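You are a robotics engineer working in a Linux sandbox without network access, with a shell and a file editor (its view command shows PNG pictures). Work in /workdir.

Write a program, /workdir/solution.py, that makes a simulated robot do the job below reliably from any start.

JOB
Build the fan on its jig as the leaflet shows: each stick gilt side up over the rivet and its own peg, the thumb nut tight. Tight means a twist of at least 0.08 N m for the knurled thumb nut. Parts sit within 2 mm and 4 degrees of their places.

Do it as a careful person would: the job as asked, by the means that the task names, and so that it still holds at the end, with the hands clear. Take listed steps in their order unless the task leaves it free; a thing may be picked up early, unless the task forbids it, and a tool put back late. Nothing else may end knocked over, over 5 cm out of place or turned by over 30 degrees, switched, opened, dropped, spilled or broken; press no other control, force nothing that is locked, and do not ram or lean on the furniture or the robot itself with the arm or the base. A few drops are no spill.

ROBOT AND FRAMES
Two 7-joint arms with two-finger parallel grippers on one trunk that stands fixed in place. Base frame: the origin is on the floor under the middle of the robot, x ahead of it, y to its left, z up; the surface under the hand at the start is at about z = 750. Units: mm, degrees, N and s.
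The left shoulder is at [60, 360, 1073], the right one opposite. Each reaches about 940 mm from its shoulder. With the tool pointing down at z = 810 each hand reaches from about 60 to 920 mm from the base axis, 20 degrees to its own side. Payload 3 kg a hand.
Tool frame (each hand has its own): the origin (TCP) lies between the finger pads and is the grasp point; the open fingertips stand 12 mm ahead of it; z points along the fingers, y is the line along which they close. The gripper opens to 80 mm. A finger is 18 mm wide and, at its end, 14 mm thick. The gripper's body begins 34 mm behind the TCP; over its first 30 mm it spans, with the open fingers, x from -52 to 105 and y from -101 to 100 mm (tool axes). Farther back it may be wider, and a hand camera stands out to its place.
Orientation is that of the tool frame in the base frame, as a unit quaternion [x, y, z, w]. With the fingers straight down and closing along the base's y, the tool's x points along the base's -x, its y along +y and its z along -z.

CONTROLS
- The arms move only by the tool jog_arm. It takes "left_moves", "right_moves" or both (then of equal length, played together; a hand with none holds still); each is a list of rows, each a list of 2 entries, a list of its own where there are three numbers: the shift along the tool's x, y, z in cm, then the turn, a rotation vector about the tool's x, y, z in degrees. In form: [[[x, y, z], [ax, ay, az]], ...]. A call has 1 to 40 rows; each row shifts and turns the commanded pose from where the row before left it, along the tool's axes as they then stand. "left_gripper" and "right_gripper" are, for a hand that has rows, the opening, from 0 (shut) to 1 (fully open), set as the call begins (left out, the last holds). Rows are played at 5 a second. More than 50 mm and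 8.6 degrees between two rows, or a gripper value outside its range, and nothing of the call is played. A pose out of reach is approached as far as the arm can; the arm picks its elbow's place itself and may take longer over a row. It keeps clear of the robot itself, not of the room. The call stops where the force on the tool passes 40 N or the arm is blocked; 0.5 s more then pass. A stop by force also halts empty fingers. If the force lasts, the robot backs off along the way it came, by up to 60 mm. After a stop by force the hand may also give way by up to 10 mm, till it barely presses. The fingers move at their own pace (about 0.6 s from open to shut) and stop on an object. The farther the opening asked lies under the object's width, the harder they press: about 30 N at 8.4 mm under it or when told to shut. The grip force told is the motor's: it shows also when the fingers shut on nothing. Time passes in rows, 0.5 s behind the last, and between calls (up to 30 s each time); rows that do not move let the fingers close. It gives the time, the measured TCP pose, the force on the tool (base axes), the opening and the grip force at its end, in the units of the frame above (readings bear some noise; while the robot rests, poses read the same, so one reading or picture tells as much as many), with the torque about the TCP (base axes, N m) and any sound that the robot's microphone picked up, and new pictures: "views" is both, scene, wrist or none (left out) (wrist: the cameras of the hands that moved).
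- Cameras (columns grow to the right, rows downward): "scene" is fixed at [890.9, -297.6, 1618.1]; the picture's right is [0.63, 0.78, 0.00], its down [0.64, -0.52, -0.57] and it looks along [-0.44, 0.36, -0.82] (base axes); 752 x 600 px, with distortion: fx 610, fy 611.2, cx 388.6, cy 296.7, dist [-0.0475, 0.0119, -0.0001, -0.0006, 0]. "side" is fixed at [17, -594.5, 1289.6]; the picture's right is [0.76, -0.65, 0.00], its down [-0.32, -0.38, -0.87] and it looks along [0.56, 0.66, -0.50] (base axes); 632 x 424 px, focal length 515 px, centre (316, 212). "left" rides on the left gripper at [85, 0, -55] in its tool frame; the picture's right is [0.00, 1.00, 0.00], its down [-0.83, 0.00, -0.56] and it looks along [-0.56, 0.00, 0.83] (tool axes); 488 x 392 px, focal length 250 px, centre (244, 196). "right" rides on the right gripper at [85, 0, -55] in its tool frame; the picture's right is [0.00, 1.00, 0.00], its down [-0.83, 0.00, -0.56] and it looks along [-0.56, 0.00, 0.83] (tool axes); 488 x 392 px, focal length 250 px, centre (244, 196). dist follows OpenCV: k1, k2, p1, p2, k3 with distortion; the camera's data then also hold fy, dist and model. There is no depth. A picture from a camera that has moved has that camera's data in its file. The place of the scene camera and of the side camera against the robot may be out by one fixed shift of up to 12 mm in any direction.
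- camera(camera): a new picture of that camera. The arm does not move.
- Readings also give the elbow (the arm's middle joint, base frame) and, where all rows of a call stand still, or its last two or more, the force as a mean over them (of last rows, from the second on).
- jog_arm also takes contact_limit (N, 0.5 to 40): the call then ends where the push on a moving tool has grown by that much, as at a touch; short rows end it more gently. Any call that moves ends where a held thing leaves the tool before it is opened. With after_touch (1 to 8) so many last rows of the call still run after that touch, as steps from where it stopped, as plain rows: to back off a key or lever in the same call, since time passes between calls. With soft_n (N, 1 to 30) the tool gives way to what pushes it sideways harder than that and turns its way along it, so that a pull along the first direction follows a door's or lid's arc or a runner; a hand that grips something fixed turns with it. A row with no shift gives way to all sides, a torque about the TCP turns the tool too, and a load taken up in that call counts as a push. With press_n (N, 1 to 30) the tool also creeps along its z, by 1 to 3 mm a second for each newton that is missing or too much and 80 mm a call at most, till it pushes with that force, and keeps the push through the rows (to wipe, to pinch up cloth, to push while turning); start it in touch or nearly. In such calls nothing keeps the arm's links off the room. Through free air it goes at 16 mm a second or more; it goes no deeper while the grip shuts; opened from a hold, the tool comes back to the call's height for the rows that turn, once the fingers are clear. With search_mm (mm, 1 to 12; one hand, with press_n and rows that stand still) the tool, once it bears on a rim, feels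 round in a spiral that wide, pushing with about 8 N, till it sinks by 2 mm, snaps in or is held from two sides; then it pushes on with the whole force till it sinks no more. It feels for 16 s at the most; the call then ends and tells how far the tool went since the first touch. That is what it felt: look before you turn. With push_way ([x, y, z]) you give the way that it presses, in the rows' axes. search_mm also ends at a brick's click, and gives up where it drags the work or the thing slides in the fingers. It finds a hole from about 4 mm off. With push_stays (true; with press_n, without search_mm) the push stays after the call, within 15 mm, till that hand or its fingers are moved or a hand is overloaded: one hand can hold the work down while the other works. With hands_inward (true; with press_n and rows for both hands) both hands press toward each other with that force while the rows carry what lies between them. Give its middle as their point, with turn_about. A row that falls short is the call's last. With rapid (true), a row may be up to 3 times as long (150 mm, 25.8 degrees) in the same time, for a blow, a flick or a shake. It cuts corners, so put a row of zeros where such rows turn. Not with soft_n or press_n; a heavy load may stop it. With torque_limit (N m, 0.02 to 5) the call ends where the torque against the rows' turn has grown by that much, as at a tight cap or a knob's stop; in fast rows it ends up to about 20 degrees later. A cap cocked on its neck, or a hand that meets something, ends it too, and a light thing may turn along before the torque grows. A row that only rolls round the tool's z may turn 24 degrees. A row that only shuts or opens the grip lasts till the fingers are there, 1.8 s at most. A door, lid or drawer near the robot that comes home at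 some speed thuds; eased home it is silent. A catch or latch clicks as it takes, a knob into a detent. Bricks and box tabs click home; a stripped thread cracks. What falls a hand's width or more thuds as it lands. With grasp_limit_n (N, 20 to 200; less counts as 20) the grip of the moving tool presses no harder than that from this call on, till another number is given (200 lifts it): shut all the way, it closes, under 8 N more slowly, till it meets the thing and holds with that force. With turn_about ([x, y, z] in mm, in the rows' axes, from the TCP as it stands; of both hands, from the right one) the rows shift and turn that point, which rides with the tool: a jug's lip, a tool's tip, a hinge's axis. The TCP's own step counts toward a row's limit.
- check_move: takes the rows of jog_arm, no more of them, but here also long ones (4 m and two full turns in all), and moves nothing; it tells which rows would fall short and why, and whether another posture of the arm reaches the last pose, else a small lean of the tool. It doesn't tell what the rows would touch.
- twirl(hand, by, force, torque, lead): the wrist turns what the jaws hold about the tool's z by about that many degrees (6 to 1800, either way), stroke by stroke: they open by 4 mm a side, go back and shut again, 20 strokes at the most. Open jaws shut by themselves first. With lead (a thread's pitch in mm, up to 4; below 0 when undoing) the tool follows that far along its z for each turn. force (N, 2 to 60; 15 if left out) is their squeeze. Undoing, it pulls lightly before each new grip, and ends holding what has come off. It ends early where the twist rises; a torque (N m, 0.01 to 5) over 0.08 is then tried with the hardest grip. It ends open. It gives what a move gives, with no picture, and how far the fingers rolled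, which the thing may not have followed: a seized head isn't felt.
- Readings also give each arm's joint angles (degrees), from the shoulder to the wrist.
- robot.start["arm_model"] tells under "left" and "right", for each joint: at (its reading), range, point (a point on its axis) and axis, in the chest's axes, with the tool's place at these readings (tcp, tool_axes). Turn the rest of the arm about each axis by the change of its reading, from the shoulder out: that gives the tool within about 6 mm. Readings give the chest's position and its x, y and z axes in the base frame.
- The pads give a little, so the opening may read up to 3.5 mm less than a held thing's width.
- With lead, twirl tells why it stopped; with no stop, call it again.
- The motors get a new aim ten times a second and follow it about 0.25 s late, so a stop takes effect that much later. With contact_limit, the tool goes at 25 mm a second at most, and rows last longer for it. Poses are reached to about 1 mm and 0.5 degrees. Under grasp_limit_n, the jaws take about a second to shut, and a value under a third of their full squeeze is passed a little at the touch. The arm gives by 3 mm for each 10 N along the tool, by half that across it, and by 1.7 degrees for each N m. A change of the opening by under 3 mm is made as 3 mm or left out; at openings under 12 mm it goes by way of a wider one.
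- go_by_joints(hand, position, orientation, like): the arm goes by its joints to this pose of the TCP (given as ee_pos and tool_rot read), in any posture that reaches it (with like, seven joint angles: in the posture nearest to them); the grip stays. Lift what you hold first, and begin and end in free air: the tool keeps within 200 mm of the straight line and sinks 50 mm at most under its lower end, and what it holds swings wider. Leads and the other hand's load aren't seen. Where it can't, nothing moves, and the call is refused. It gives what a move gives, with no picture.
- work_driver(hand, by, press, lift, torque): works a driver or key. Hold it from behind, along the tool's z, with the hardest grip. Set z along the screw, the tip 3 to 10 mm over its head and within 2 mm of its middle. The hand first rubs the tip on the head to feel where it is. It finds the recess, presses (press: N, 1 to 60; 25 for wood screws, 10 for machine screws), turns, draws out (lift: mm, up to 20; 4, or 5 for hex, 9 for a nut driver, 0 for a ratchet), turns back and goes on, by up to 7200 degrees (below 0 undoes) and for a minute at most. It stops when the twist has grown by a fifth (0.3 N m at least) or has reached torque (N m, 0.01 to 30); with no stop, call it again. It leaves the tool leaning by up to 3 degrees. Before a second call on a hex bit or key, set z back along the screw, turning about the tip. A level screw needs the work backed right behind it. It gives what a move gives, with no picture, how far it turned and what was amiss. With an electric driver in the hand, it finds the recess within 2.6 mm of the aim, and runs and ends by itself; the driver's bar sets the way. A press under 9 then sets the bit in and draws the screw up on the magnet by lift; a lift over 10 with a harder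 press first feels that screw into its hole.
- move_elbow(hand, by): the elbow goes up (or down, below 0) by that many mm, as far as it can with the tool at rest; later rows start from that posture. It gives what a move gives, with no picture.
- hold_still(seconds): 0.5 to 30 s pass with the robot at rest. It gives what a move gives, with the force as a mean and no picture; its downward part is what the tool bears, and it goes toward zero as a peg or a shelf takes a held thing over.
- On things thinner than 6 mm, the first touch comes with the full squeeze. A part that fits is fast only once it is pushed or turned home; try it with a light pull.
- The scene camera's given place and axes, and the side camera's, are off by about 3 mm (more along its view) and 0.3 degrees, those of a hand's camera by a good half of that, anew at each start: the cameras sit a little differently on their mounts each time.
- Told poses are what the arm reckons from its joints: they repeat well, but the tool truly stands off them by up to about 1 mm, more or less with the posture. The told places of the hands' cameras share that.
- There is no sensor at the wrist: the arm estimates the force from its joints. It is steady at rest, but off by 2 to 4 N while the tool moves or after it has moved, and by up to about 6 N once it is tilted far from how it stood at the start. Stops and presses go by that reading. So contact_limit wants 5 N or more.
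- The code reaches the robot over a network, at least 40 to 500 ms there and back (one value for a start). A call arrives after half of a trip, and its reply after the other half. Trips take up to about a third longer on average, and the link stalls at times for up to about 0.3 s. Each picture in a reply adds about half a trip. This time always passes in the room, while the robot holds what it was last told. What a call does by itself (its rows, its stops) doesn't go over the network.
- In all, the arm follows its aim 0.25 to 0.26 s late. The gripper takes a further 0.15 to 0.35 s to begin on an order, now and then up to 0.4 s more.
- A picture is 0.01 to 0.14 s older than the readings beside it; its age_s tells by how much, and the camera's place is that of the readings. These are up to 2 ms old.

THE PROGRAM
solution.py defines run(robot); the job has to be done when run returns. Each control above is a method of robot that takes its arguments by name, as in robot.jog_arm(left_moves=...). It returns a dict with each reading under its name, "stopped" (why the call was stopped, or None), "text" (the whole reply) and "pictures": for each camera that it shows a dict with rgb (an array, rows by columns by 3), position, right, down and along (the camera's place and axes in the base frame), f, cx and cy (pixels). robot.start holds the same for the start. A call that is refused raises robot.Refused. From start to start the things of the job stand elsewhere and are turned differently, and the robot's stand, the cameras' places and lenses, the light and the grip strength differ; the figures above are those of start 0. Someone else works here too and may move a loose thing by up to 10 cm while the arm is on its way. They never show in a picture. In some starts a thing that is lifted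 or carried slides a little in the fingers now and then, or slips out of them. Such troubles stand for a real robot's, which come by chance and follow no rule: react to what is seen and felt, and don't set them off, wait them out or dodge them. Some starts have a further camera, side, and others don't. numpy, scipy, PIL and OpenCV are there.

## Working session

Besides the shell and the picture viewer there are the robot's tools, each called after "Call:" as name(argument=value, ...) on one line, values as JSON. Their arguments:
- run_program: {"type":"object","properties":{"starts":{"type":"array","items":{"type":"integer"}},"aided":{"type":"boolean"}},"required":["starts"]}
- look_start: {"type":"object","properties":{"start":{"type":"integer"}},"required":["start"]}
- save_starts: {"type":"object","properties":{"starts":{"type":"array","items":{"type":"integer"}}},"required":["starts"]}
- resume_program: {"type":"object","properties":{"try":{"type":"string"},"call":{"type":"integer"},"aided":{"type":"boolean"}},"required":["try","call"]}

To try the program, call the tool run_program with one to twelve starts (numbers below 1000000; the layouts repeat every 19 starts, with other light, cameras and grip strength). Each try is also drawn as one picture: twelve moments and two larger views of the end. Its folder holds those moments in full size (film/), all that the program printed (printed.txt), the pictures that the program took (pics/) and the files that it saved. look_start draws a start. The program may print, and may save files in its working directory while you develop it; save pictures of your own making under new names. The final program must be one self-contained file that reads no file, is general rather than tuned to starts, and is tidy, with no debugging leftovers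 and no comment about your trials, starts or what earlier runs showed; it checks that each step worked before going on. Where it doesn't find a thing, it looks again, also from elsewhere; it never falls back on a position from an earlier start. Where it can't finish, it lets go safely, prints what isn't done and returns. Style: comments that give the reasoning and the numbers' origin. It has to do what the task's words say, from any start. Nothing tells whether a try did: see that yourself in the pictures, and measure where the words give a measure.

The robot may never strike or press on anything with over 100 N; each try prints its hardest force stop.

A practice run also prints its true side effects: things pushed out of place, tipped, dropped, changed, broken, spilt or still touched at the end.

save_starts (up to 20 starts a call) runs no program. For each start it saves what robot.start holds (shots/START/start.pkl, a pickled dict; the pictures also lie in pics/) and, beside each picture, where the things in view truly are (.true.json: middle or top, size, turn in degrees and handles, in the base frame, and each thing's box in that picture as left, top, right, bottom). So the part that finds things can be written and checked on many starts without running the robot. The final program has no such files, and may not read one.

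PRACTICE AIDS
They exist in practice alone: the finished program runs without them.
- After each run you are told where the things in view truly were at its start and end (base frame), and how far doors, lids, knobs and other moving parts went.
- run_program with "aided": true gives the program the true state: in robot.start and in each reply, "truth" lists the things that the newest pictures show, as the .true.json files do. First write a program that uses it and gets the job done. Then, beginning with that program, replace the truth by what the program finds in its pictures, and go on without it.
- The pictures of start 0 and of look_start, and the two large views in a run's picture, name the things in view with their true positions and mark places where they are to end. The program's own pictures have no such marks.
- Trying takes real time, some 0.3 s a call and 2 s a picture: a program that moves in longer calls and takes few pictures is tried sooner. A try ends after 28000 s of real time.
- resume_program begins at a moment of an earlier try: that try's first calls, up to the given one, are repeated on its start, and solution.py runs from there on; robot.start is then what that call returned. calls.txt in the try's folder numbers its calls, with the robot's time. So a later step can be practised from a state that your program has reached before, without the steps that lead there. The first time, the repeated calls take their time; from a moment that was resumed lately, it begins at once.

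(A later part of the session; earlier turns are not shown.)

```bash
cd /workdir; cat src/50_job.py | head -420
```

```text
# ----------------------------------------------------------------------------------------------
# The job
# ----------------------------------------------------------------------------------------------

# From here the hand cameras, looking straight down, cover the table within the arms' reach.
SURVEY = {"right": ((620, -220), (420, -220)), "left": ((620, 420), (620, 100), (420, 100), (420, 420))}
SURVEY_HEIGHT = 1090.0
# Each new go at a step that failed looks from somewhere else.
SHIFTS = ((0, 0), (0, -30), (-40, 0), (30, -60), (-30, -60), (40, 0), (0, -90), (-60, -30))
LOOK_HEIGHT = 48.0  # of the TCP over its grasp, for the last look at a part
SMALL_OPENING, STICK_OPENING = 32.0, 34.0
# Leans at which the block behind the gripper, and the camera, come within 5 mm of the table.
STEEPEST = (-50.0, 31.0)
# A stick is held by its shank, this far from the hole, with the fingertips this far under its face.
STICK_GRIP, GRIP_DEPTH = 44, 3.7
LEDGE = 24.2  # height over the rivet's foot at which the thread ends on the thicker, plain shank
# Pitch and roll that take a stick past that ledge: at 13 degrees the 2 mm wall of its hole overhangs by
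# the ledge's width, and at 19 the hole gets too narrow. LEAN_ON is the play and the arm's scatter.
TILTS, LEAN_ON = [(15, 15), (15, -15), (11, 11), (11, -11), (15, 0)], 1.6
THREAD_PITCH, TIGHTENING = 0.8, 0.25  # mm, N m
# Offsets at which a fit with half a millimetre of play is tried.
SEARCH = ((0, 0), (-0.5, 0), (0.5, 0), (0, 0.5), (0, -0.5), (-0.9, 0), (0.9, 0))


def overhead(x, y, z):
    """The tool pose that has the camera at this place, looking straight down."""
    rot = facing(0, -CAMERA_LEAN)
    return Pose((x, y, z) - rot @ CAMERA_PLACE, rot)


def fingertip_depth(rot):
    """How far the fingertips' lowest corner lies under the TCP."""
    return -(finger_points(0) @ rot[2]).min()


class Builder:
    def __init__(self, robot):
        self.robot = robot
        self.hands = [Hand(robot, "left"), Hand(robot, "right")]
        self.room = None
        self.rivet_in, self.count, self.nut_tight = False, 0, False  # count: sticks laid

    # -- getting about ---------------------------------------------------------------------------

    def route(self, hand, goal, hang=FINGERTIP):
        """Up, across and down to a goal, turning where there is room; leg 2 is the turn.

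        `hang` is how far the load hangs under the TCP. It is carried low, so that a fall is short.
        """
        height = self.room.felt + SEAT_FLOOR + RIVET_LENGTH + 10 + hang
        start, end = (pose.raised(max(0.0, height - pose.pos[2])) for pose in (hand.pose, goal))
        turning = abs(hand.wound(goal) - hand.wound(hand.pose, hand.joints[6])) > 10 or start.gap(end)[1] > 10
        if turning or abs(start.pos[2] - end.pos[2]) > 60:
            return [start, self.room.turning_room(start), self.room.turning_room(end), end, goal]
        return [start, start, end, end, goal]

    def travel(self, hand, goal, hang=FINGERTIP, **options):
        hand.move(*self.route(hand, goal, hang), unwind=2, **options)
        if hand.stopped or hand.pose.gap(goal)[0] > 5 or hand.pose.gap(goal)[1] > 3:
            raise Trouble(f"the {hand.side} hand did not get there: {hand.stopped}")

    def park(self, hand):
        place = self.room.board.apply((0, hand.sign * (BOARD_HALF[1] + 10), 0))
        goal = Pose((420, place[1], 1050), facing(0))
        if hand.pose.gap(goal)[0] > 20:
            hand.move(*self.route(hand, goal), unwind=2)

    def by_nearness(self, point):
        """The hands in the order of their distance from a point, each with the other out of its way."""
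        for hand in sorted(self.hands, key=lambda hand: np.linalg.norm(hand.shoulder - point)):
            self.park(next(other for other in self.hands if other is not hand))
            yield hand

    def choose(self, point, tools, merits, hands=None, hang=FINGERTIP):
        """The hand, and the number of the best of these tool poses that it reaches."""
        for hand in hands or self.by_nearness(point):
            strain = np.array([hand.strain(tool) for tool in tools])
            order = np.argsort(strain / 100 + np.maximum(strain - 135, 0) / 3 - merits)
            for index in order[merits[order] > 1][:8]:
                if hand.reaches(self.route(hand, tools[index], hang), unwind=2):
                    return hand, index
        raise Trouble("no hand can get there")

    # -- looking round ---------------------------------------------------------------------------

    def survey(self, shift=(0, 0)):
        """Finds everything afresh from above, then has a close look at each small brass thing."""
        views = []
        for hand in reversed(self.hands):
            own = []
            for place in SURVEY[hand.side]:
                hand.move(overhead(*np.add(place, shift), SURVEY_HEIGHT), unwind=0, opening=FULL_OPENING)
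                own.append(hand.look())
            if hand.mount is CAMERA_PLACE:
                mount = camera_mount(own)
                if mount is None:
                    raise Trouble(f"the {hand.side} camera does not show its fingers")
                hand.mount = mount
            for view in own:
                view.camera.pos = view.tool.apply(hand.mount)
            views += own
        laid = [stick_place(index) for index in range(self.count)]
        board = find_board(views)
        jig = board and find_jig(views, board, laid)
        if not jig:
            raise Trouble("the board or the jig is not to be seen")
        self.room = room = Room(board, jig)
        room.laid = laid
        room.sticks = find_sticks(views, board, [jig @ place for place in laid])
        spots = []
        for view in views:
            for place, _ in brass_patches(view, room.yellow_things(self.rivet_in)):
                if room.on_table(place) and all(np.linalg.norm(place - spot) > 20 for spot in spots):
                    spots.append(place)
        log('SURVEY',P(board),P(jig),[(c,round(q.pos[2]),round(q.tilt)) for c,q in room.sticks],spots,[h.mount for h in self.hands])
        for spot in spots:
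            if len(room.smalls) < 2 - self.rivet_in and all(np.linalg.norm(pose.pos - spot) > 25
                                                           for pose in room.smalls.values()):
                self.inspect(spot)

    def inspect(self, spot):
        """Looks at a place from close by and notes the small parts that lie there."""
        room = self.room
        point = (*spot[:2], room.ground(spot) + NUT.grip_height + LOOK_HEIGHT)
        tools = [Pose(point - 25 * np.sin(np.radians(lean)) * turn(z=heading)[:, 0], facing(heading, lean))
                 for heading in range(0, 360, 15) for lean in (0, 20)]
        hand, index = self.choose(spot, tools, room.clearance(tools, SMALL_OPENING) - np.tile((0, 5), 24))
        self.travel(hand, tools[index], opening=SMALL_OPENING)
        view = hand.look()
        for place, patch in brass_patches(view, room.yellow_things(self.rivet_in)):
            if room.on_table(place) and np.linalg.norm(place - spot) < 30:
                found = recognise(view, patch, room.ground)
                if found:
                    room.smalls[found[0].name] = found[1]
                    log('FOUND',found[0].name,P(found[1])); tlog(found[0].name)

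    def check_jig(self, view, stick=None):
        """Takes the jig's place from a close view, which a further stick may partly hide."""
        room = self.room
        cover = [room.jig.inverse() @ stick] if stick else []
        jig, share = fit_outline(lambda eye: jig_outline(eye, room.laid, cover), room.jig, [view],
                                 (3, 3, 1.0, 0.1, 0.1, 1))
        log('  jig',P(jig),round(share,2))
        if share < 0.5:
            raise Trouble("the jig is not where it was")
        room.jig = level(jig.pos, jig.yaw)

    def check_rivet(self, view):
        """The pose of the rivet in its seat, where it has half a millimetre of play."""
        foot = max(HEAD_HEIGHT, stick_place(self.count).pos[2] - SEAT_FLOOR - STICK_THICKNESS) + 0.5
        seat = self.room.jig.raised(SEAT_FLOOR)
        rivet, share = fit_outline(lambda eye: shank_outline(eye, foot), seat, [view],
                                   (0.4, 0.4, 0.05, 0.05, 0.05, 0.05), (3, 2, 1.5))
        log('  rivet',(seat.inverse()@rivet).pos,round(share,2))
        if share < 0.4:
            raise Trouble("the rivet does not stand in its seat")
        return rivet

    # -- the rivet and the nut -------------------------------------------------------------------

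    def grasp_at(self, part, pose, rot, offset=0.0):
        """The tool pose that holds a small part low down, `offset` along the pads from their middle."""
        floor = pose.apply(np.vstack(part.bodies))[:, 2].min()
        if pose.tilt < 30:
            point, height = pose.apply((0, 0, part.grip_height)), part.grip_height - FINGERTIP
        else:
            point, height = pose.apply(part.middle) - 3 * rot[:, 2], 1.5
        return Pose((*(point + offset * rot[:, 0])[:2], floor + height + fingertip_depth(rot)), rot)

    def pick_small(self, part, grasps, merits):
        """Takes a small part by the best of these grasps. Returns the hand and the part's pose in it."""
        room, pose = self.room, self.room.smalls[part.name]
        clearance = room.clearance(grasps, SMALL_OPENING, pose)
        hand, index = self.choose(pose.pos, grasps, np.where(clearance > 1.5, clearance + merits, 0))
        log('PICK',part.name,hand.side,P(grasps[index]),heading_and_swing(grasps[index].rot),clearance[index])
        self.travel(hand, grasps[index].raised(LOOK_HEIGHT), opening=SMALL_OPENING)
        seen, share = fit_resting(part, pose, hand.look())
        log('  seen',P(seen),round(share,2)); tlog(part.name)
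        if share < 0.5:
            raise Trouble(f"the {part.name} is not where it was")
        grasp = grasps[index].shifted((seen.apply(part.middle) - pose.apply(part.middle)) * (1, 1, 0))
        hand.move(grasp.raised(16))
        hand.settle(grasp.raised(16), rounds=1)
        hand.lower(hand.pose.pos[2] - grasp.pos[2])
        if hand.pose.pos[2] > grasp.pos[2] + 4:
            raise Trouble(f"the fingers met something beside the {part.name}")
        hand.set_opening(0)
        held = hand.pose.inverse() @ seen
        held.pos[1] -= held.apply(part.middle)[1]  # the pads have centred it
        del room.smalls[part.name]
        hand.load = part, held
        hand.move(hand.pose.raised(15), step=8)
        hand.check_grip()
        return hand, held

    def put_small(self, hand, lean):
        """Sets the small part in a hand down on open felt, with the hand at this lean.

        The place leaves room to take the part again at the steepest leans, along the way its axis lies.
        """
        room, (part, held) = self.room, hand.load
        across = 90 if abs(held.rot[1, 2]) > 0.7 else 0
        places = room.board.apply([(x, y, 0) for x in range(-150, 151, 25) for y in range(-200, 201, 25)])
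        others = room.solids()[2:] + room.walls()
        places = places[distance_to(others, places) > 35]
        tools, room_left = [], []
        for heading in range(0, 360, 30):
            rot = facing(heading + across, lean)
            lowest = max(fingertip_depth(rot), -(held.apply(np.vstack(part.bodies)) @ rot[2]).min())
            offset = (rot @ held.apply(part.middle)) * (1, 1, 0) - (lowest + 0.5) * UP
            puts = [Pose(place - offset, rot) for place in places]
            steep = [[Pose(place + (2 + fingertip_depth(rot)) * UP, rot) for place in places]
                     for rot in (facing(heading, extreme) for extreme in STEEPEST)]
            tools += puts
            room_left.append(np.min([room.clearance(poses, SMALL_OPENING)
                                     for poses in ([put.raised(1.5) for put in puts], *steep)], axis=0))
        ways = np.array([tool.gap(hand.pose)[0] for tool in tools])
        _, index = self.choose(None, tools, np.concatenate(room_left) - ways / 200, [hand], RIVET_LENGTH)
        log('PUT',part.name,P(tools[index]),heading_and_swing(tools[index].rot),np.concatenate(room_left)[index])
        self.travel(hand, tools[index].raised(12), RIVET_LENGTH)
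        hand.check_grip()
        hand.lower(12)
        spot = (hand.pose @ held).apply(part.middle)
        hand.release(SMALL_OPENING)
        return spot

    def fetch_small(self, part):
        """Takes a small part upright, with the fingers straight down and on its axis.

        One that lies on its side or upside down is first turned up, a quarter turn at a time, by
        taking it at one steepest lean and setting it down at the other. One that is hemmed in is first
        moved to open felt.
        """
        for _ in range(6):
            if part.name not in self.room.smalls:
                raise Trouble(f"the {part.name} is not to be seen")
            pose = self.room.smalls[part.name]
            axis, lying = pose.rot[:, 2], 30 < pose.tilt < 150
            if lying:
                skews = [(side + skew, -abs(skew) / 4) for side in (0, 180) for skew in (-12, -6, 0, 6, 12)]
                headings = [(bearing(axis) + skew, merit) for skew, merit in skews]
            else:
                headings = [(heading, 0) for heading in range(0, 360, 10)]
            options = []  # merit, orientation, offset
            for heading, merit in headings:
                options += [(merit - abs(offset) / 4, facing(heading, lean), offset)
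                            for lean in (-20, 0, 20) for offset in (-4, 0, 4)]
                if pose.tilt < 30:
                    options.append((100, facing(heading), 0))
                for lean, other in (STEEPEST, STEEPEST[::-1]):
                    turned = facing(heading, other) @ facing(heading, lean).T @ axis
                    if angle_between(turned, UP) < pose.tilt - 60:
                        options.append((100 + merit, facing(heading, lean), 0))
            if lying and part is NUT:
                options += [(-2, facing(bearing(axis) + side), 0) for side in (90, -90)]
            grasps = [self.grasp_at(part, pose, rot, offset) for _, rot, offset in options]
            hand, held = self.pick_small(part, grasps, np.array([option[0] for option in options]))
            lean = -heading_and_swing(hand.pose.rot)[1][1]
            if pose.tilt < 30 and abs(lean) < 5 and abs(held.pos[0]) < 2.5:
                return hand, held
            if not -30 < lean < 25:
                lean = STEEPEST[int(lean < 0)]
            self.inspect(self.put_small(hand, lean))
        raise Trouble(f"the {part.name} does not stand up")

    def check_small(self, hand, view):
        """Where the rivet or the nut sits in the fingers."""
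        hand.check_grip()
        part, held = hand.load
        pose, share = fit_outline(part.outline, view.tool @ held, [view], (1.5, 1, 0.7, 0.5, 1, 4), (6, 4, 2, 1.5))
        log('  held',P(held),'->',P(view.tool.inverse()@pose),round(share,2))
        hand.load = part, view.tool.inverse() @ pose
        if share < 0.5 or pose.tilt > 5:
            raise Trouble(f"the {part.name} has slid in the fingers")
        return hand.load[1]

    def seat_rivet(self):
        hand, held = self.fetch_small(RIVET)

        def over_seat(quarter):
            seat = self.room.jig @ level((0, 0, SEAT_FLOOR), 90 * quarter)
            rot = facing(heading_and_swing(seat.rot @ held.rot.T)[0])
            return Pose(seat.pos - rot @ held.pos, rot)

        tools = [over_seat(quarter).raised(35) for quarter in range(4)]
        _, quarter = self.choose(None, tools, np.full(4, 10.0), [hand], RIVET_LENGTH)
        for dither in SEARCH[:5]:
            self.travel(hand, over_seat(quarter).raised(35), RIVET_LENGTH)
            view = hand.look()
            held = self.check_small(hand, view)
            self.check_jig(view)
            goal = over_seat(quarter) @ Pose((*dither, 0))
            hand.move(goal.raised(7))
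            hand.settle(goal.raised(7), held.pos)
            hand.advance(9)
            log('  seat',(goal.inverse()@hand.pose).pos,hand.stopped is not None)
            # On the seat's rim it would stand 3 mm higher; a touch backs the hand off by up to 1 mm.
            if hand.pose.pos[2] < goal.pos[2] + 2.0:
                break
        else:
            raise Trouble("the rivet does not go into its seat")
        rivet = hand.pose @ held
        hand.release(SMALL_OPENING)
        view = hand.look()
        self.check_jig(view)
        seat = self.room.jig @ level((0, 0, SEAT_FLOOR), 90 * quarter)
        rivet, share = fit_outline(lambda eye: shank_outline(eye, HEAD_HEIGHT), seat, [view], (1, 1, 1, 3, 3, 0.1))
        log('RIVET',P(seat.inverse()@rivet),round(share,2)); tlog('rivet')
        if share < 0.5 or rivet.tilt > 4:
            raise Trouble("the rivet does not stand in its seat")
        self.rivet_in = True

    # -- the sticks ------------------------------------------------------------------------------

    def stick_grasps(self, stick, pose):
        """Ways to take a stick that is seen at `pose`: tool pose, opening, depth of the grip and merit.

        The fingertips go a little under the stick, or as deep as what lies there lets them.
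        """
        # Pictures tell the roll about the stick's length only to some degrees.
        yaw, pitch, roll = Rotation.from_matrix(pose.rot).as_euler("ZYX", degrees=True)
        rot = turn(z=yaw) @ turn(y=pitch * (abs(pitch) > 1.2)) @ turn(x=roll * (abs(roll) > 7)) @ DOWN
        solids, grasps = self.room.solids(stick), []
        for x, slack in itertools.product((STICK_GRIP, 48, 38, 28, 18, 70, 90, 110, 130), (20, 8)):
            opening = 2 * np.interp(x, *STICK_SIDE.T) + slack
            tool = Pose(pose.apply((x, 0, 0)) + (GRIP_DEPTH - FINGERTIP) * rot[:, 2], rot)
            tips = tool.apply(finger_points(opening))
            lift = max(0.0, np.max(height_of(solids, tips, 1.5) - tips[:, 2]))
            tool = tool.raised(lift)
            body = distance_to(solids + self.room.walls(), tool.apply(HAND_BODY)).min()
            merit = 20 - 2 * lift - abs(x - STICK_GRIP) / 20 - 2 * (x not in range(38, 49)) + slack / 20
            grasps.append((tool, opening, GRIP_DEPTH - lift, merit if body > 0 else 0))
        return grasps

    def lies_in_place(self, view):
        """Whether the next stick lies on the rivet and its peg.

        Hung up on either, one end is at least 3 mm too high, which is several pixels.
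        """
        self.check_jig(view, self.room.jig @ stick_place(self.count))
        place = self.room.jig @ stick_place(self.count)
        seen, share = fit_outline(stick_outline, place, [view], (0.5, 0.5, 0.1, 0.1, 0.05, 0.4), (3, 2, 1.5))
        off = place.inverse() @ seen
        log('LAID',self.count,P(off),off.apply((135,0,0))-(135,0,0),round(share,2)); tlog(ORDER[self.count])
        return share > 0.7 and np.linalg.norm(off.pos) < 1.8

    def fetch_stick(self, colour):
        """Takes a stick of this colour. Returns the hand, or None if the stick lies in its place already."""
        room = self.room
        place = room.jig @ stick_place(self.count)
        choice = [entry for entry in room.sticks if entry[0] == colour]
        if not choice:
            raise Trouble(f"no {colour} stick is to be seen")
        entry = min(choice, key=lambda entry: entry[1].gap(place)[1])
        stick = entry[1]
        tools, _, _, merits = zip(*self.stick_grasps(stick, stick))
        hand, index = self.choose(stick.pos, tools, np.array(merits))
        self.travel(hand, tools[index].raised(LOOK_HEIGHT), opening=STICK_OPENING)
        view = hand.look()
        if max(stick.gap(place)) < 8 and self.lies_in_place(view):
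            room.sticks.remove(entry)
            return None
        seen, share = fit_outline(stick_outline, stick, [view], (4, 4, 1.5, 2, 0.5, 2))
        log('STICK',colour,hand.side,P(seen),round(share,2)); tlog(colour)
        if share < 0.65 or stick_colour(seen, [view])[0] != colour:
            raise Trouble(f"the {colour} stick is not where it was")
        grasp, opening, depth, _ = max(self.stick_grasps(stick, seen), key=lambda grasp: grasp[3])
        log('  grasp',(seen.inverse()@grasp).pos,opening,depth)
        hand.move(grasp.raised(10), opening=opening)
        if depth < GRIP_DEPTH - 0.5:
            # With so little to hold on to, the fingertips have to slide on what is underneath.
            hand.settle(grasp.raised(10), rounds=1)
            hand.lower(13)
            hand.set_opening(0, press_n=4)
        else:
            hand.lower(hand.pose.pos[2] - grasp.pos[2], step=3)
            if hand.pose.pos[2] > grasp.pos[2] + 2.5:
                raise Trouble(f"the fingers met something beside the {colour} stick")
            hand.set_opening(0)
        room.sticks.remove(entry)
        hand.load = colour, hand.pose.inverse() @ seen
        hand.move(hand.pose.raised(10), step=5)
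        hand.check_grip()
        return hand

    def put_stick(self, hand):
        """Lays the stick in a hand on a free stretch of the rails."""
        colour, held = hand.load
        places, room_left = self.room.rack_places()
        tools = [place @ held.inverse() for place in places]
        ways = np.array([tool.gap(hand.pose)[0] for tool in tools])
        _, index = self.choose(None, tools, np.minimum(room_left, 15) + 5 - ways / 100, [hand])
        log('PUTBACK',colour,P(places[index]),room_left[index])
        self.travel(hand, tools[index].raised(10))
        hand.lower(10)
        hand.release(hand.opening + 14)
        self.room.sticks.append((colour, places[index]))

    def check_stick(self, hand, view):
        """Where a stick sits in the fingers. It turns between the pads easily, so that is tried too."""
        hand.check_grip()
        colour, held = hand.load
        pivot, fits = Pose((0, 0, held.pos[2])), []
        for pitch, slide in itertools.product((0, 4, -4, 9, -9, 15), (0, 5, -5)):
            guess = view.tool @ pivot @ Pose((slide, 0, 0), turn(y=pitch)) @ pivot.inverse() @ held
            fits.append(fit_outline(stick_outline, guess, [view], (2, 2, 2, 2, 2, 2)))
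            if fits[-1][1] > 0.85:
                break
        pose, share = max(fits, key=lambda fit: fit[1])
        log('  held',(view.tool.inverse()@pose).pos,rotation_vector(DOWN@view.tool.rot.T@pose.rot),round(share,2),len(fits))
        if share < 0.65:
            raise Trouble(f"the {colour} stick has slid in the fingers")
        hand.load = colour, view.tool.inverse() @ pose
        return hand.load[1]

    def thread_stick(self, hand):
        """Brings the stick in a hand down over the rivet, past the ledge where the thread ends.
```

```bash
cd /workdir; sed -n 420,570p src/50_job.py; cat src/45_room.py
```

```text
        The hole has 0.7 mm of play on the thread but only 0.25 on the shank, which is less than the
        arm keeps to. So the stick is tilted and leant against the thread: the upper edge of the hole
        then touches, and that holds the lower edge just clear of the ledge. The rivet rocks a little.
        """
        room, index, held = self.room, self.count, hand.load[1]
        ledge = room.jig @ level((0, 0, SEAT_FLOOR + LEDGE), stick_place(index).yaw)

        def at(height, pitch=0.0, roll=0.0, lean=0.0, ahead=0.0):
            middle = Pose((ahead - lean, -np.sign(roll) * lean, height + 1), turn(y=-pitch) @ turn(x=roll))
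            return ledge @ middle @ Pose(UP) @ held.inverse()

        def past_ledge(pitch, roll):
            steps = np.linspace(0, 1, 6)[1:]
            return ([at(3.5, k * pitch, k * roll, k * LEAN_ON) for k in steps]
                    + [at(3.5 - 4.9 * k, pitch, roll, LEAN_ON) for k in steps]
                    + [at(-2.2 + 0.8 * k, 4 + k * (pitch - 4), k * roll, k * LEAN_ON) for k in 1 - steps])

        for attempt in range(4):
            self.travel(hand, at(RIVET_LENGTH - LEDGE + 8, ahead=14))
            view = hand.look()
            held = self.check_stick(hand, view)
            if angle_between(held.rot[:, 2], -UP) > 12 or not 35 < held.pos[0] < 53:
                raise Trouble("the stick sits badly in the fingers")
            self.check_jig(view, view.tool @ held)
            foot = self.check_rivet(view).pos
            ledge = level(foot + LEDGE * UP, bearing(room.jig.apply(peg_shoulder(index)) - foot))
            hand.move(at(10))
            hand.settle(at(10), held.pos, rounds=2)
            hand.move(at(3.5), step=2)
            tilts = TILTS[attempt % 2:] + TILTS[:1]
            tilt = next((tilt for tilt in tilts if hand.reaches(past_ledge(*tilt))), None)
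            if tilt is None:
                hand.move(at(12), step=3)
                raise Trouble(f"the {hand.side} hand cannot tilt the stick there")
            hand.move(*past_ledge(*tilt))
            view = hand.look()
            before=held
            held = self.check_stick(hand, view)
            height = (ledge.inverse() @ view.tool @ held).pos[2] - STICK_THICKNESS
            log('TRIAL',index,attempt,view.n,tilt,(ledge.inverse() @ view.tool @ held).pos-(0,0,2),'slip',rotation_vector(before.rot.T@held.rot))
            if height > -1.5 and height < 2:
                # Too near the ledge to tell: a stick that is caught does not follow the hand further.
                hand.move(hand.pose.raised(-1.5))
                view = hand.look()
                held = self.check_stick(hand, view)
                height = (ledge.inverse() @ view.tool @ held).pos[2] - STICK_THICKNESS
                log('TRIAL+',height)
            if height < -1.2:
                break
            hand.move(at(max(height, 0) + 1), at(12), step=3)
        else:
            raise Trouble("the stick does not go over the rivet")

        # The fingertips must stay over the stick before; for the last ones that takes a slight slope.
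        seat = stick_place(index).pos[2] - STICK_THICKNESS - SEAT_FLOOR - LEDGE
        above = seat + 0.3 + max(0.0, -held.inverse().apply(finger_points(14))[:, 2].min() - STICK_THICKNESS)
        slope = math.degrees(max(0.0, above + 2.2) / 35)
        hand.settle(at(height, 4), held.pos, rounds=1)
        hand.jog(hand.rows([at(height, slope), at(min(above, -2.2), slope)], 3) + [STILL], contact_limit=6)

    def lay_stick(self):
        hand = self.fetch_stick(ORDER[self.count])
        if hand:
            self.thread_stick(hand)
            hand.release(26)
            if not self.lies_in_place(hand.look()):
                raise Trouble("the stick does not lie in its place")
        self.room.laid.append(stick_place(self.count))
        self.count += 1

    # -- the nut ---------------------------------------------------------------------------------

    def screw_nut(self):
        hand, held = self.fetch_small(NUT)
        room = self.room
        tip = room.jig.apply((0, 0, SEAT_FLOOR + RIVET_LENGTH))
        tools = [Pose(tip + (NUT.grip_height + 8) * UP, facing(heading)) for heading in range(0, 360, 30)]
        _, index = self.choose(None, tools, np.full(len(tools), 10.0), [hand], NUT.grip_height)
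        self.travel(hand, tools[index] @ Pose((-50, 0, 0)), NUT.grip_height)
        view = hand.look()
        held = self.check_small(hand, view)
        self.check_jig(view)
        rivet = self.check_rivet(view)
        rot = tools[index].rot
        goal = Pose(rivet.apply((0, 0, RIVET_LENGTH)) - rot @ held.pos, rot)
        hand.move(goal.raised(3))
        hand.settle(goal.raised(3), held.pos)
        hand.advance(8, 6)
        log('NUT on',(goal.inverse()@hand.pose).pos,hand.stopped is not None)
        hand.load = None
        for _ in range(6):
            hand.note(self.robot.twirl(hand=hand.side, by=720, lead=THREAD_PITCH, torque=TIGHTENING))
            log('  twirl',hand.reply.get('fingers rolled'),hand.stopped)
            if hand.stopped:
                break
            final = room.jig.apply((0, 0, stick_place(len(ORDER) - 1).pos[2] + NUT.grip_height + 1))
            hand.move(Pose(final, facing(heading_and_swing(hand.pose.rot)[0])), step=2)
        hand.release(SMALL_OPENING + 6)
        view = hand.look()
        place = room.jig.raised(stick_place(len(ORDER) - 1).pos[2])
        nut, share = fit_outline(nut_outline, place, [view], (0.5, 0.5, 4, 1, 1, 0.1))
        log('NUT',P(place.inverse()@nut),round(share,2)); tlog('nut')
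        self.nut_tight = True

    # -- the whole -------------------------------------------------------------------------------

    def clear_hands(self):
        """Puts down what the hands still hold and takes them out of the way."""
        for hand in sorted(self.hands, key=lambda hand: hand.pose.pos[2]):
            hand.jog([STILL])
            if hand.load and hand.opening > 2.0:
                if hand.load[0] in ORDER:
                    self.put_stick(hand)
                else:
                    self.put_small(hand, 0)
            hand.load = None
            if self.room:
                self.park(hand)

    def steps(self):
        """Does the steps that are left, and yields after each."""
        if not self.rivet_in:
            self.seat_rivet()
            yield
        while self.count < len(ORDER):
            self.lay_stick()
            yield
        self.screw_nut()

    def build(self):
        failures = 0
        while not self.nut_tight and failures < len(SHIFTS):
            try:
                if self.room:
                    self.clear_hands()
                self.survey(SHIFTS[failures])
                for _ in self.steps():
                    failures = 0
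            except (Trouble, self.robot.Refused) as trouble:
                print(f"Looking again: {trouble}")
                log('TROUBLE',trouble)
                failures += 1
        self.clear_hands()


def run(robot):
    Builder(robot).build()


# ----------------------------------------------------------------------------------------------
# What lies where, and how much room that leaves a hand
# ----------------------------------------------------------------------------------------------

# Heights are known to a millimetre, places to several, so room overhead counts four times.
HEADROOM = 4.0

# The lower corners and edges of the gripper's body, the block behind it, the camera and the wrist.
HAND_BODY = np.array([(x, y, z) for x in (-22, 22) for y in range(-104, 105, 26) for z in (-32, -66, -110)]
                     + [(-54, y, z) for y in (-20, 0, 20) for z in (-43, -85)]
                     + [(x, y, z) for x, z in ((60, -50), (100, -48), (115, -69)) for y in (-17, 17)]
                     + list(lathe(((46, -110), (46, -170)), 8)), float)


def finger_points(opening):
    """The fingertips, over the whole of their way from this opening to a small part."""
    return np.array([(x, side * y, z) for x in (-9, 0, 9) for side in (1, -1) for z in (FINGERTIP, -5)
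                     for y in np.linspace(8, opening / 2 + 14, 4)])


def block(pose, corners, top):
    """A convex block that stands on the table, as planes; its top is `top` over the pose's own level.

    The largest of the planes' values at a point is the point's distance.
    """
    lid = HEADROOM * wall(pose.apply(top * UP), pose.rot[:, 2])
    corners = pose.apply(np.column_stack([corners, np.zeros(len(corners))]))[:, :2]
    normals = unit(np.roll(corners, -1, axis=0) - corners)[:, ::-1] * [1, -1]
    return np.vstack([np.column_stack([normals, np.zeros(len(corners)), -np.sum(normals * corners, axis=1)]), lid])


def wall(point, normal):
    return np.append(normal, -np.dot(point, normal))[None]


def distance_to(blocks, points):
    return np.min([np.max(points @ planes[:, :3].T + planes[:, 3], axis=-1) for planes in blocks], axis=0)


def height_of(blocks, points, margin=0.0):
    """The top of the highest block at each of these places."""
    points = np.asarray(points)[..., :2]
    return np.max([np.where(np.all(points @ planes[:-1, :2].T + planes[:-1, 3] < margin, axis=-1),
                            -(points @ planes[-1, :2] + planes[-1, 3]) / planes[-1, 2], 0)
                   for planes in blocks], axis=0)


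STICK_PIECES = (np.array([(-12, -8), (NECK, -8), (NECK, 8), (-12, 8)]),
                np.array([(NECK, -7), (152, -23), (175, -13), (175, 13), (152, 23), (NECK, 7)]))


class Room:
    def __init__(self, board, jig):
        self.board, self.jig = board, jig
        self.sticks = []  # colour and pose of the loose sticks
        self.laid = []    # poses, in the jig's frame, of the sticks that are on it
        self.smalls = {}  # poses of the rivet and the nut, by name, while they lie loose

    @property
    def felt(self):
        return self.board.pos[2]

    def stick_poses(self):
        return [pose for _, pose in self.sticks] + [self.jig @ place for place in self.laid]

    def floors(self, wanted=None):
        """What a thing can lie on; `wanted` is a pose of a thing that is to be left out."""
        blocks = [HEADROOM * wall((self.felt - BOARD_THICKNESS) * UP, UP),
                  block(self.board, square(1.0) * BOARD_HALF, 0), block(self.jig, PLATE, PLATE_TOP)]
        blocks += [block(self.board, rail, RAIL_TOP) for rail in RAILS]
        return blocks + [block(pose, piece, 0) for pose in self.stick_poses() if pose is not wanted
                         for piece in STICK_PIECES]

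    def ground(self, point):
        return float(height_of(self.floors(), point))

    def solids(self, wanted=None):
        """The floors and all that stands on them."""
        blocks = self.floors(wanted) + [block(self.jig, square(SEAT_OUTER), SEAT_FLOOR + RIVET_LENGTH)]
        for shoulder in map(peg_shoulder, range(len(ORDER))):
            blocks.append(block(self.jig, square(PEG_RADIUS) + shoulder[:2], shoulder[2] + PIN_HEIGHT))
        for part in (RIVET, NUT):
            if self.smalls.get(part.name, wanted) is not wanted:
                corners = self.smalls[part.name].apply(np.vstack(part.bodies))
                size = np.ptp(corners, axis=0)
                blocks.append(block(Pose(corners.min(axis=0) + size / 2), square(0.5) * size[:2], size[2] / 2))
        return blocks

    def walls(self):
        """The leaflet leans back behind the board, and furniture may stand close to its ends."""
        leaflet = wall(self.board.apply((BOARD_HALF[0] + 20, 0, -BOARD_THICKNESS)),
                       self.board.rot @ turn(y=27) @ (-1, 0, 0))
        return [leaflet] + [wall(self.board.apply((0, side * (BOARD_HALF[1] + 25), 0)),
                                 self.board.rot @ (0, -side, 0)) for side in (1, -1)]

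    def clearance(self, tools, opening, wanted=None):
        """The least room, in mm, that each of these tool poses leaves.

        The fingers always come close to what they pick from, so the body's room counts on from there.
        """
        blocks = self.solids(wanted) + self.walls()
        fingers, body = (distance_to(blocks, np.array([tool.apply(points) for tool in tools])).min(axis=1)
                         for points in (finger_points(opening), HAND_BODY))
        return np.where(fingers < 4, np.minimum(fingers, body), np.minimum(body, 20))

    def rack_places(self):
        """Poses at which a stick would lie across the rails, and the room that each leaves round it."""
        places = [self.board @ level((x, side * 215, RAIL_TOP + STICK_THICKNESS), side * 90)
                  for side in (1, -1) for x in range(-130, 136, 5)]
        rim = np.array([place.apply(STICK_RIMS[::5, :3]) - 6 * UP for place in places])
        return places, distance_to(self.solids()[3 + len(RAILS):], rim).min(axis=1)

    def yellow_things(self, rivet_in):
        """Bodies that could be taken for a brass part: the pegs, the seat and the sticks' blades."""
        bodies = [self.jig.apply(lathe(((9, PLATE_TOP - shoulder[2]), (9, 0), (4, PIN_HEIGHT + 2)), 8) + shoulder)
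                  for shoulder in map(peg_shoulder, range(len(ORDER)))]
        bodies.append(self.jig.apply([(x, y, z) for x, y in square(SEAT_OUTER + 2) for z in (PLATE_TOP, SEAT_TOP)]))
        if rivet_in:
            bodies.append(self.jig.apply(lathe(((6, SEAT_FLOOR), (6, SEAT_FLOOR + RIVET_LENGTH + 3)), 8)))
        colours = [colour for colour, _ in self.sticks] + list(ORDER)
        for colour, pose in zip(colours, self.stick_poses()):
            margin = 1.15 if colour == "yellow" else 0.0
            blade = [(152 + 1.1 * (x - 152), margin * y, 0) for x, y in STICK_PIECES[1]]
            bodies.append(pose.apply(blade + [(x, y, 0) for x, _, half in DIAMONDS for y in (-half, half)]))
        return bodies

    def on_table(self, point):
        """Whether a point lies on the board or on the strip of table around it."""
        return np.all(np.abs(self.board.inverse().apply(point)[:2]) < BOARD_HALF + (55, 40))

    def turning_room(self, pose):
        """The nearest pose at which a hand with a stick in it can turn right round."""
        local = self.board.inverse().apply(pose.pos)
        local[:2] = np.clip(local[:2], (-110, -280), (60, 280))
        return Pose(self.board.apply(local), pose.rot)
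```

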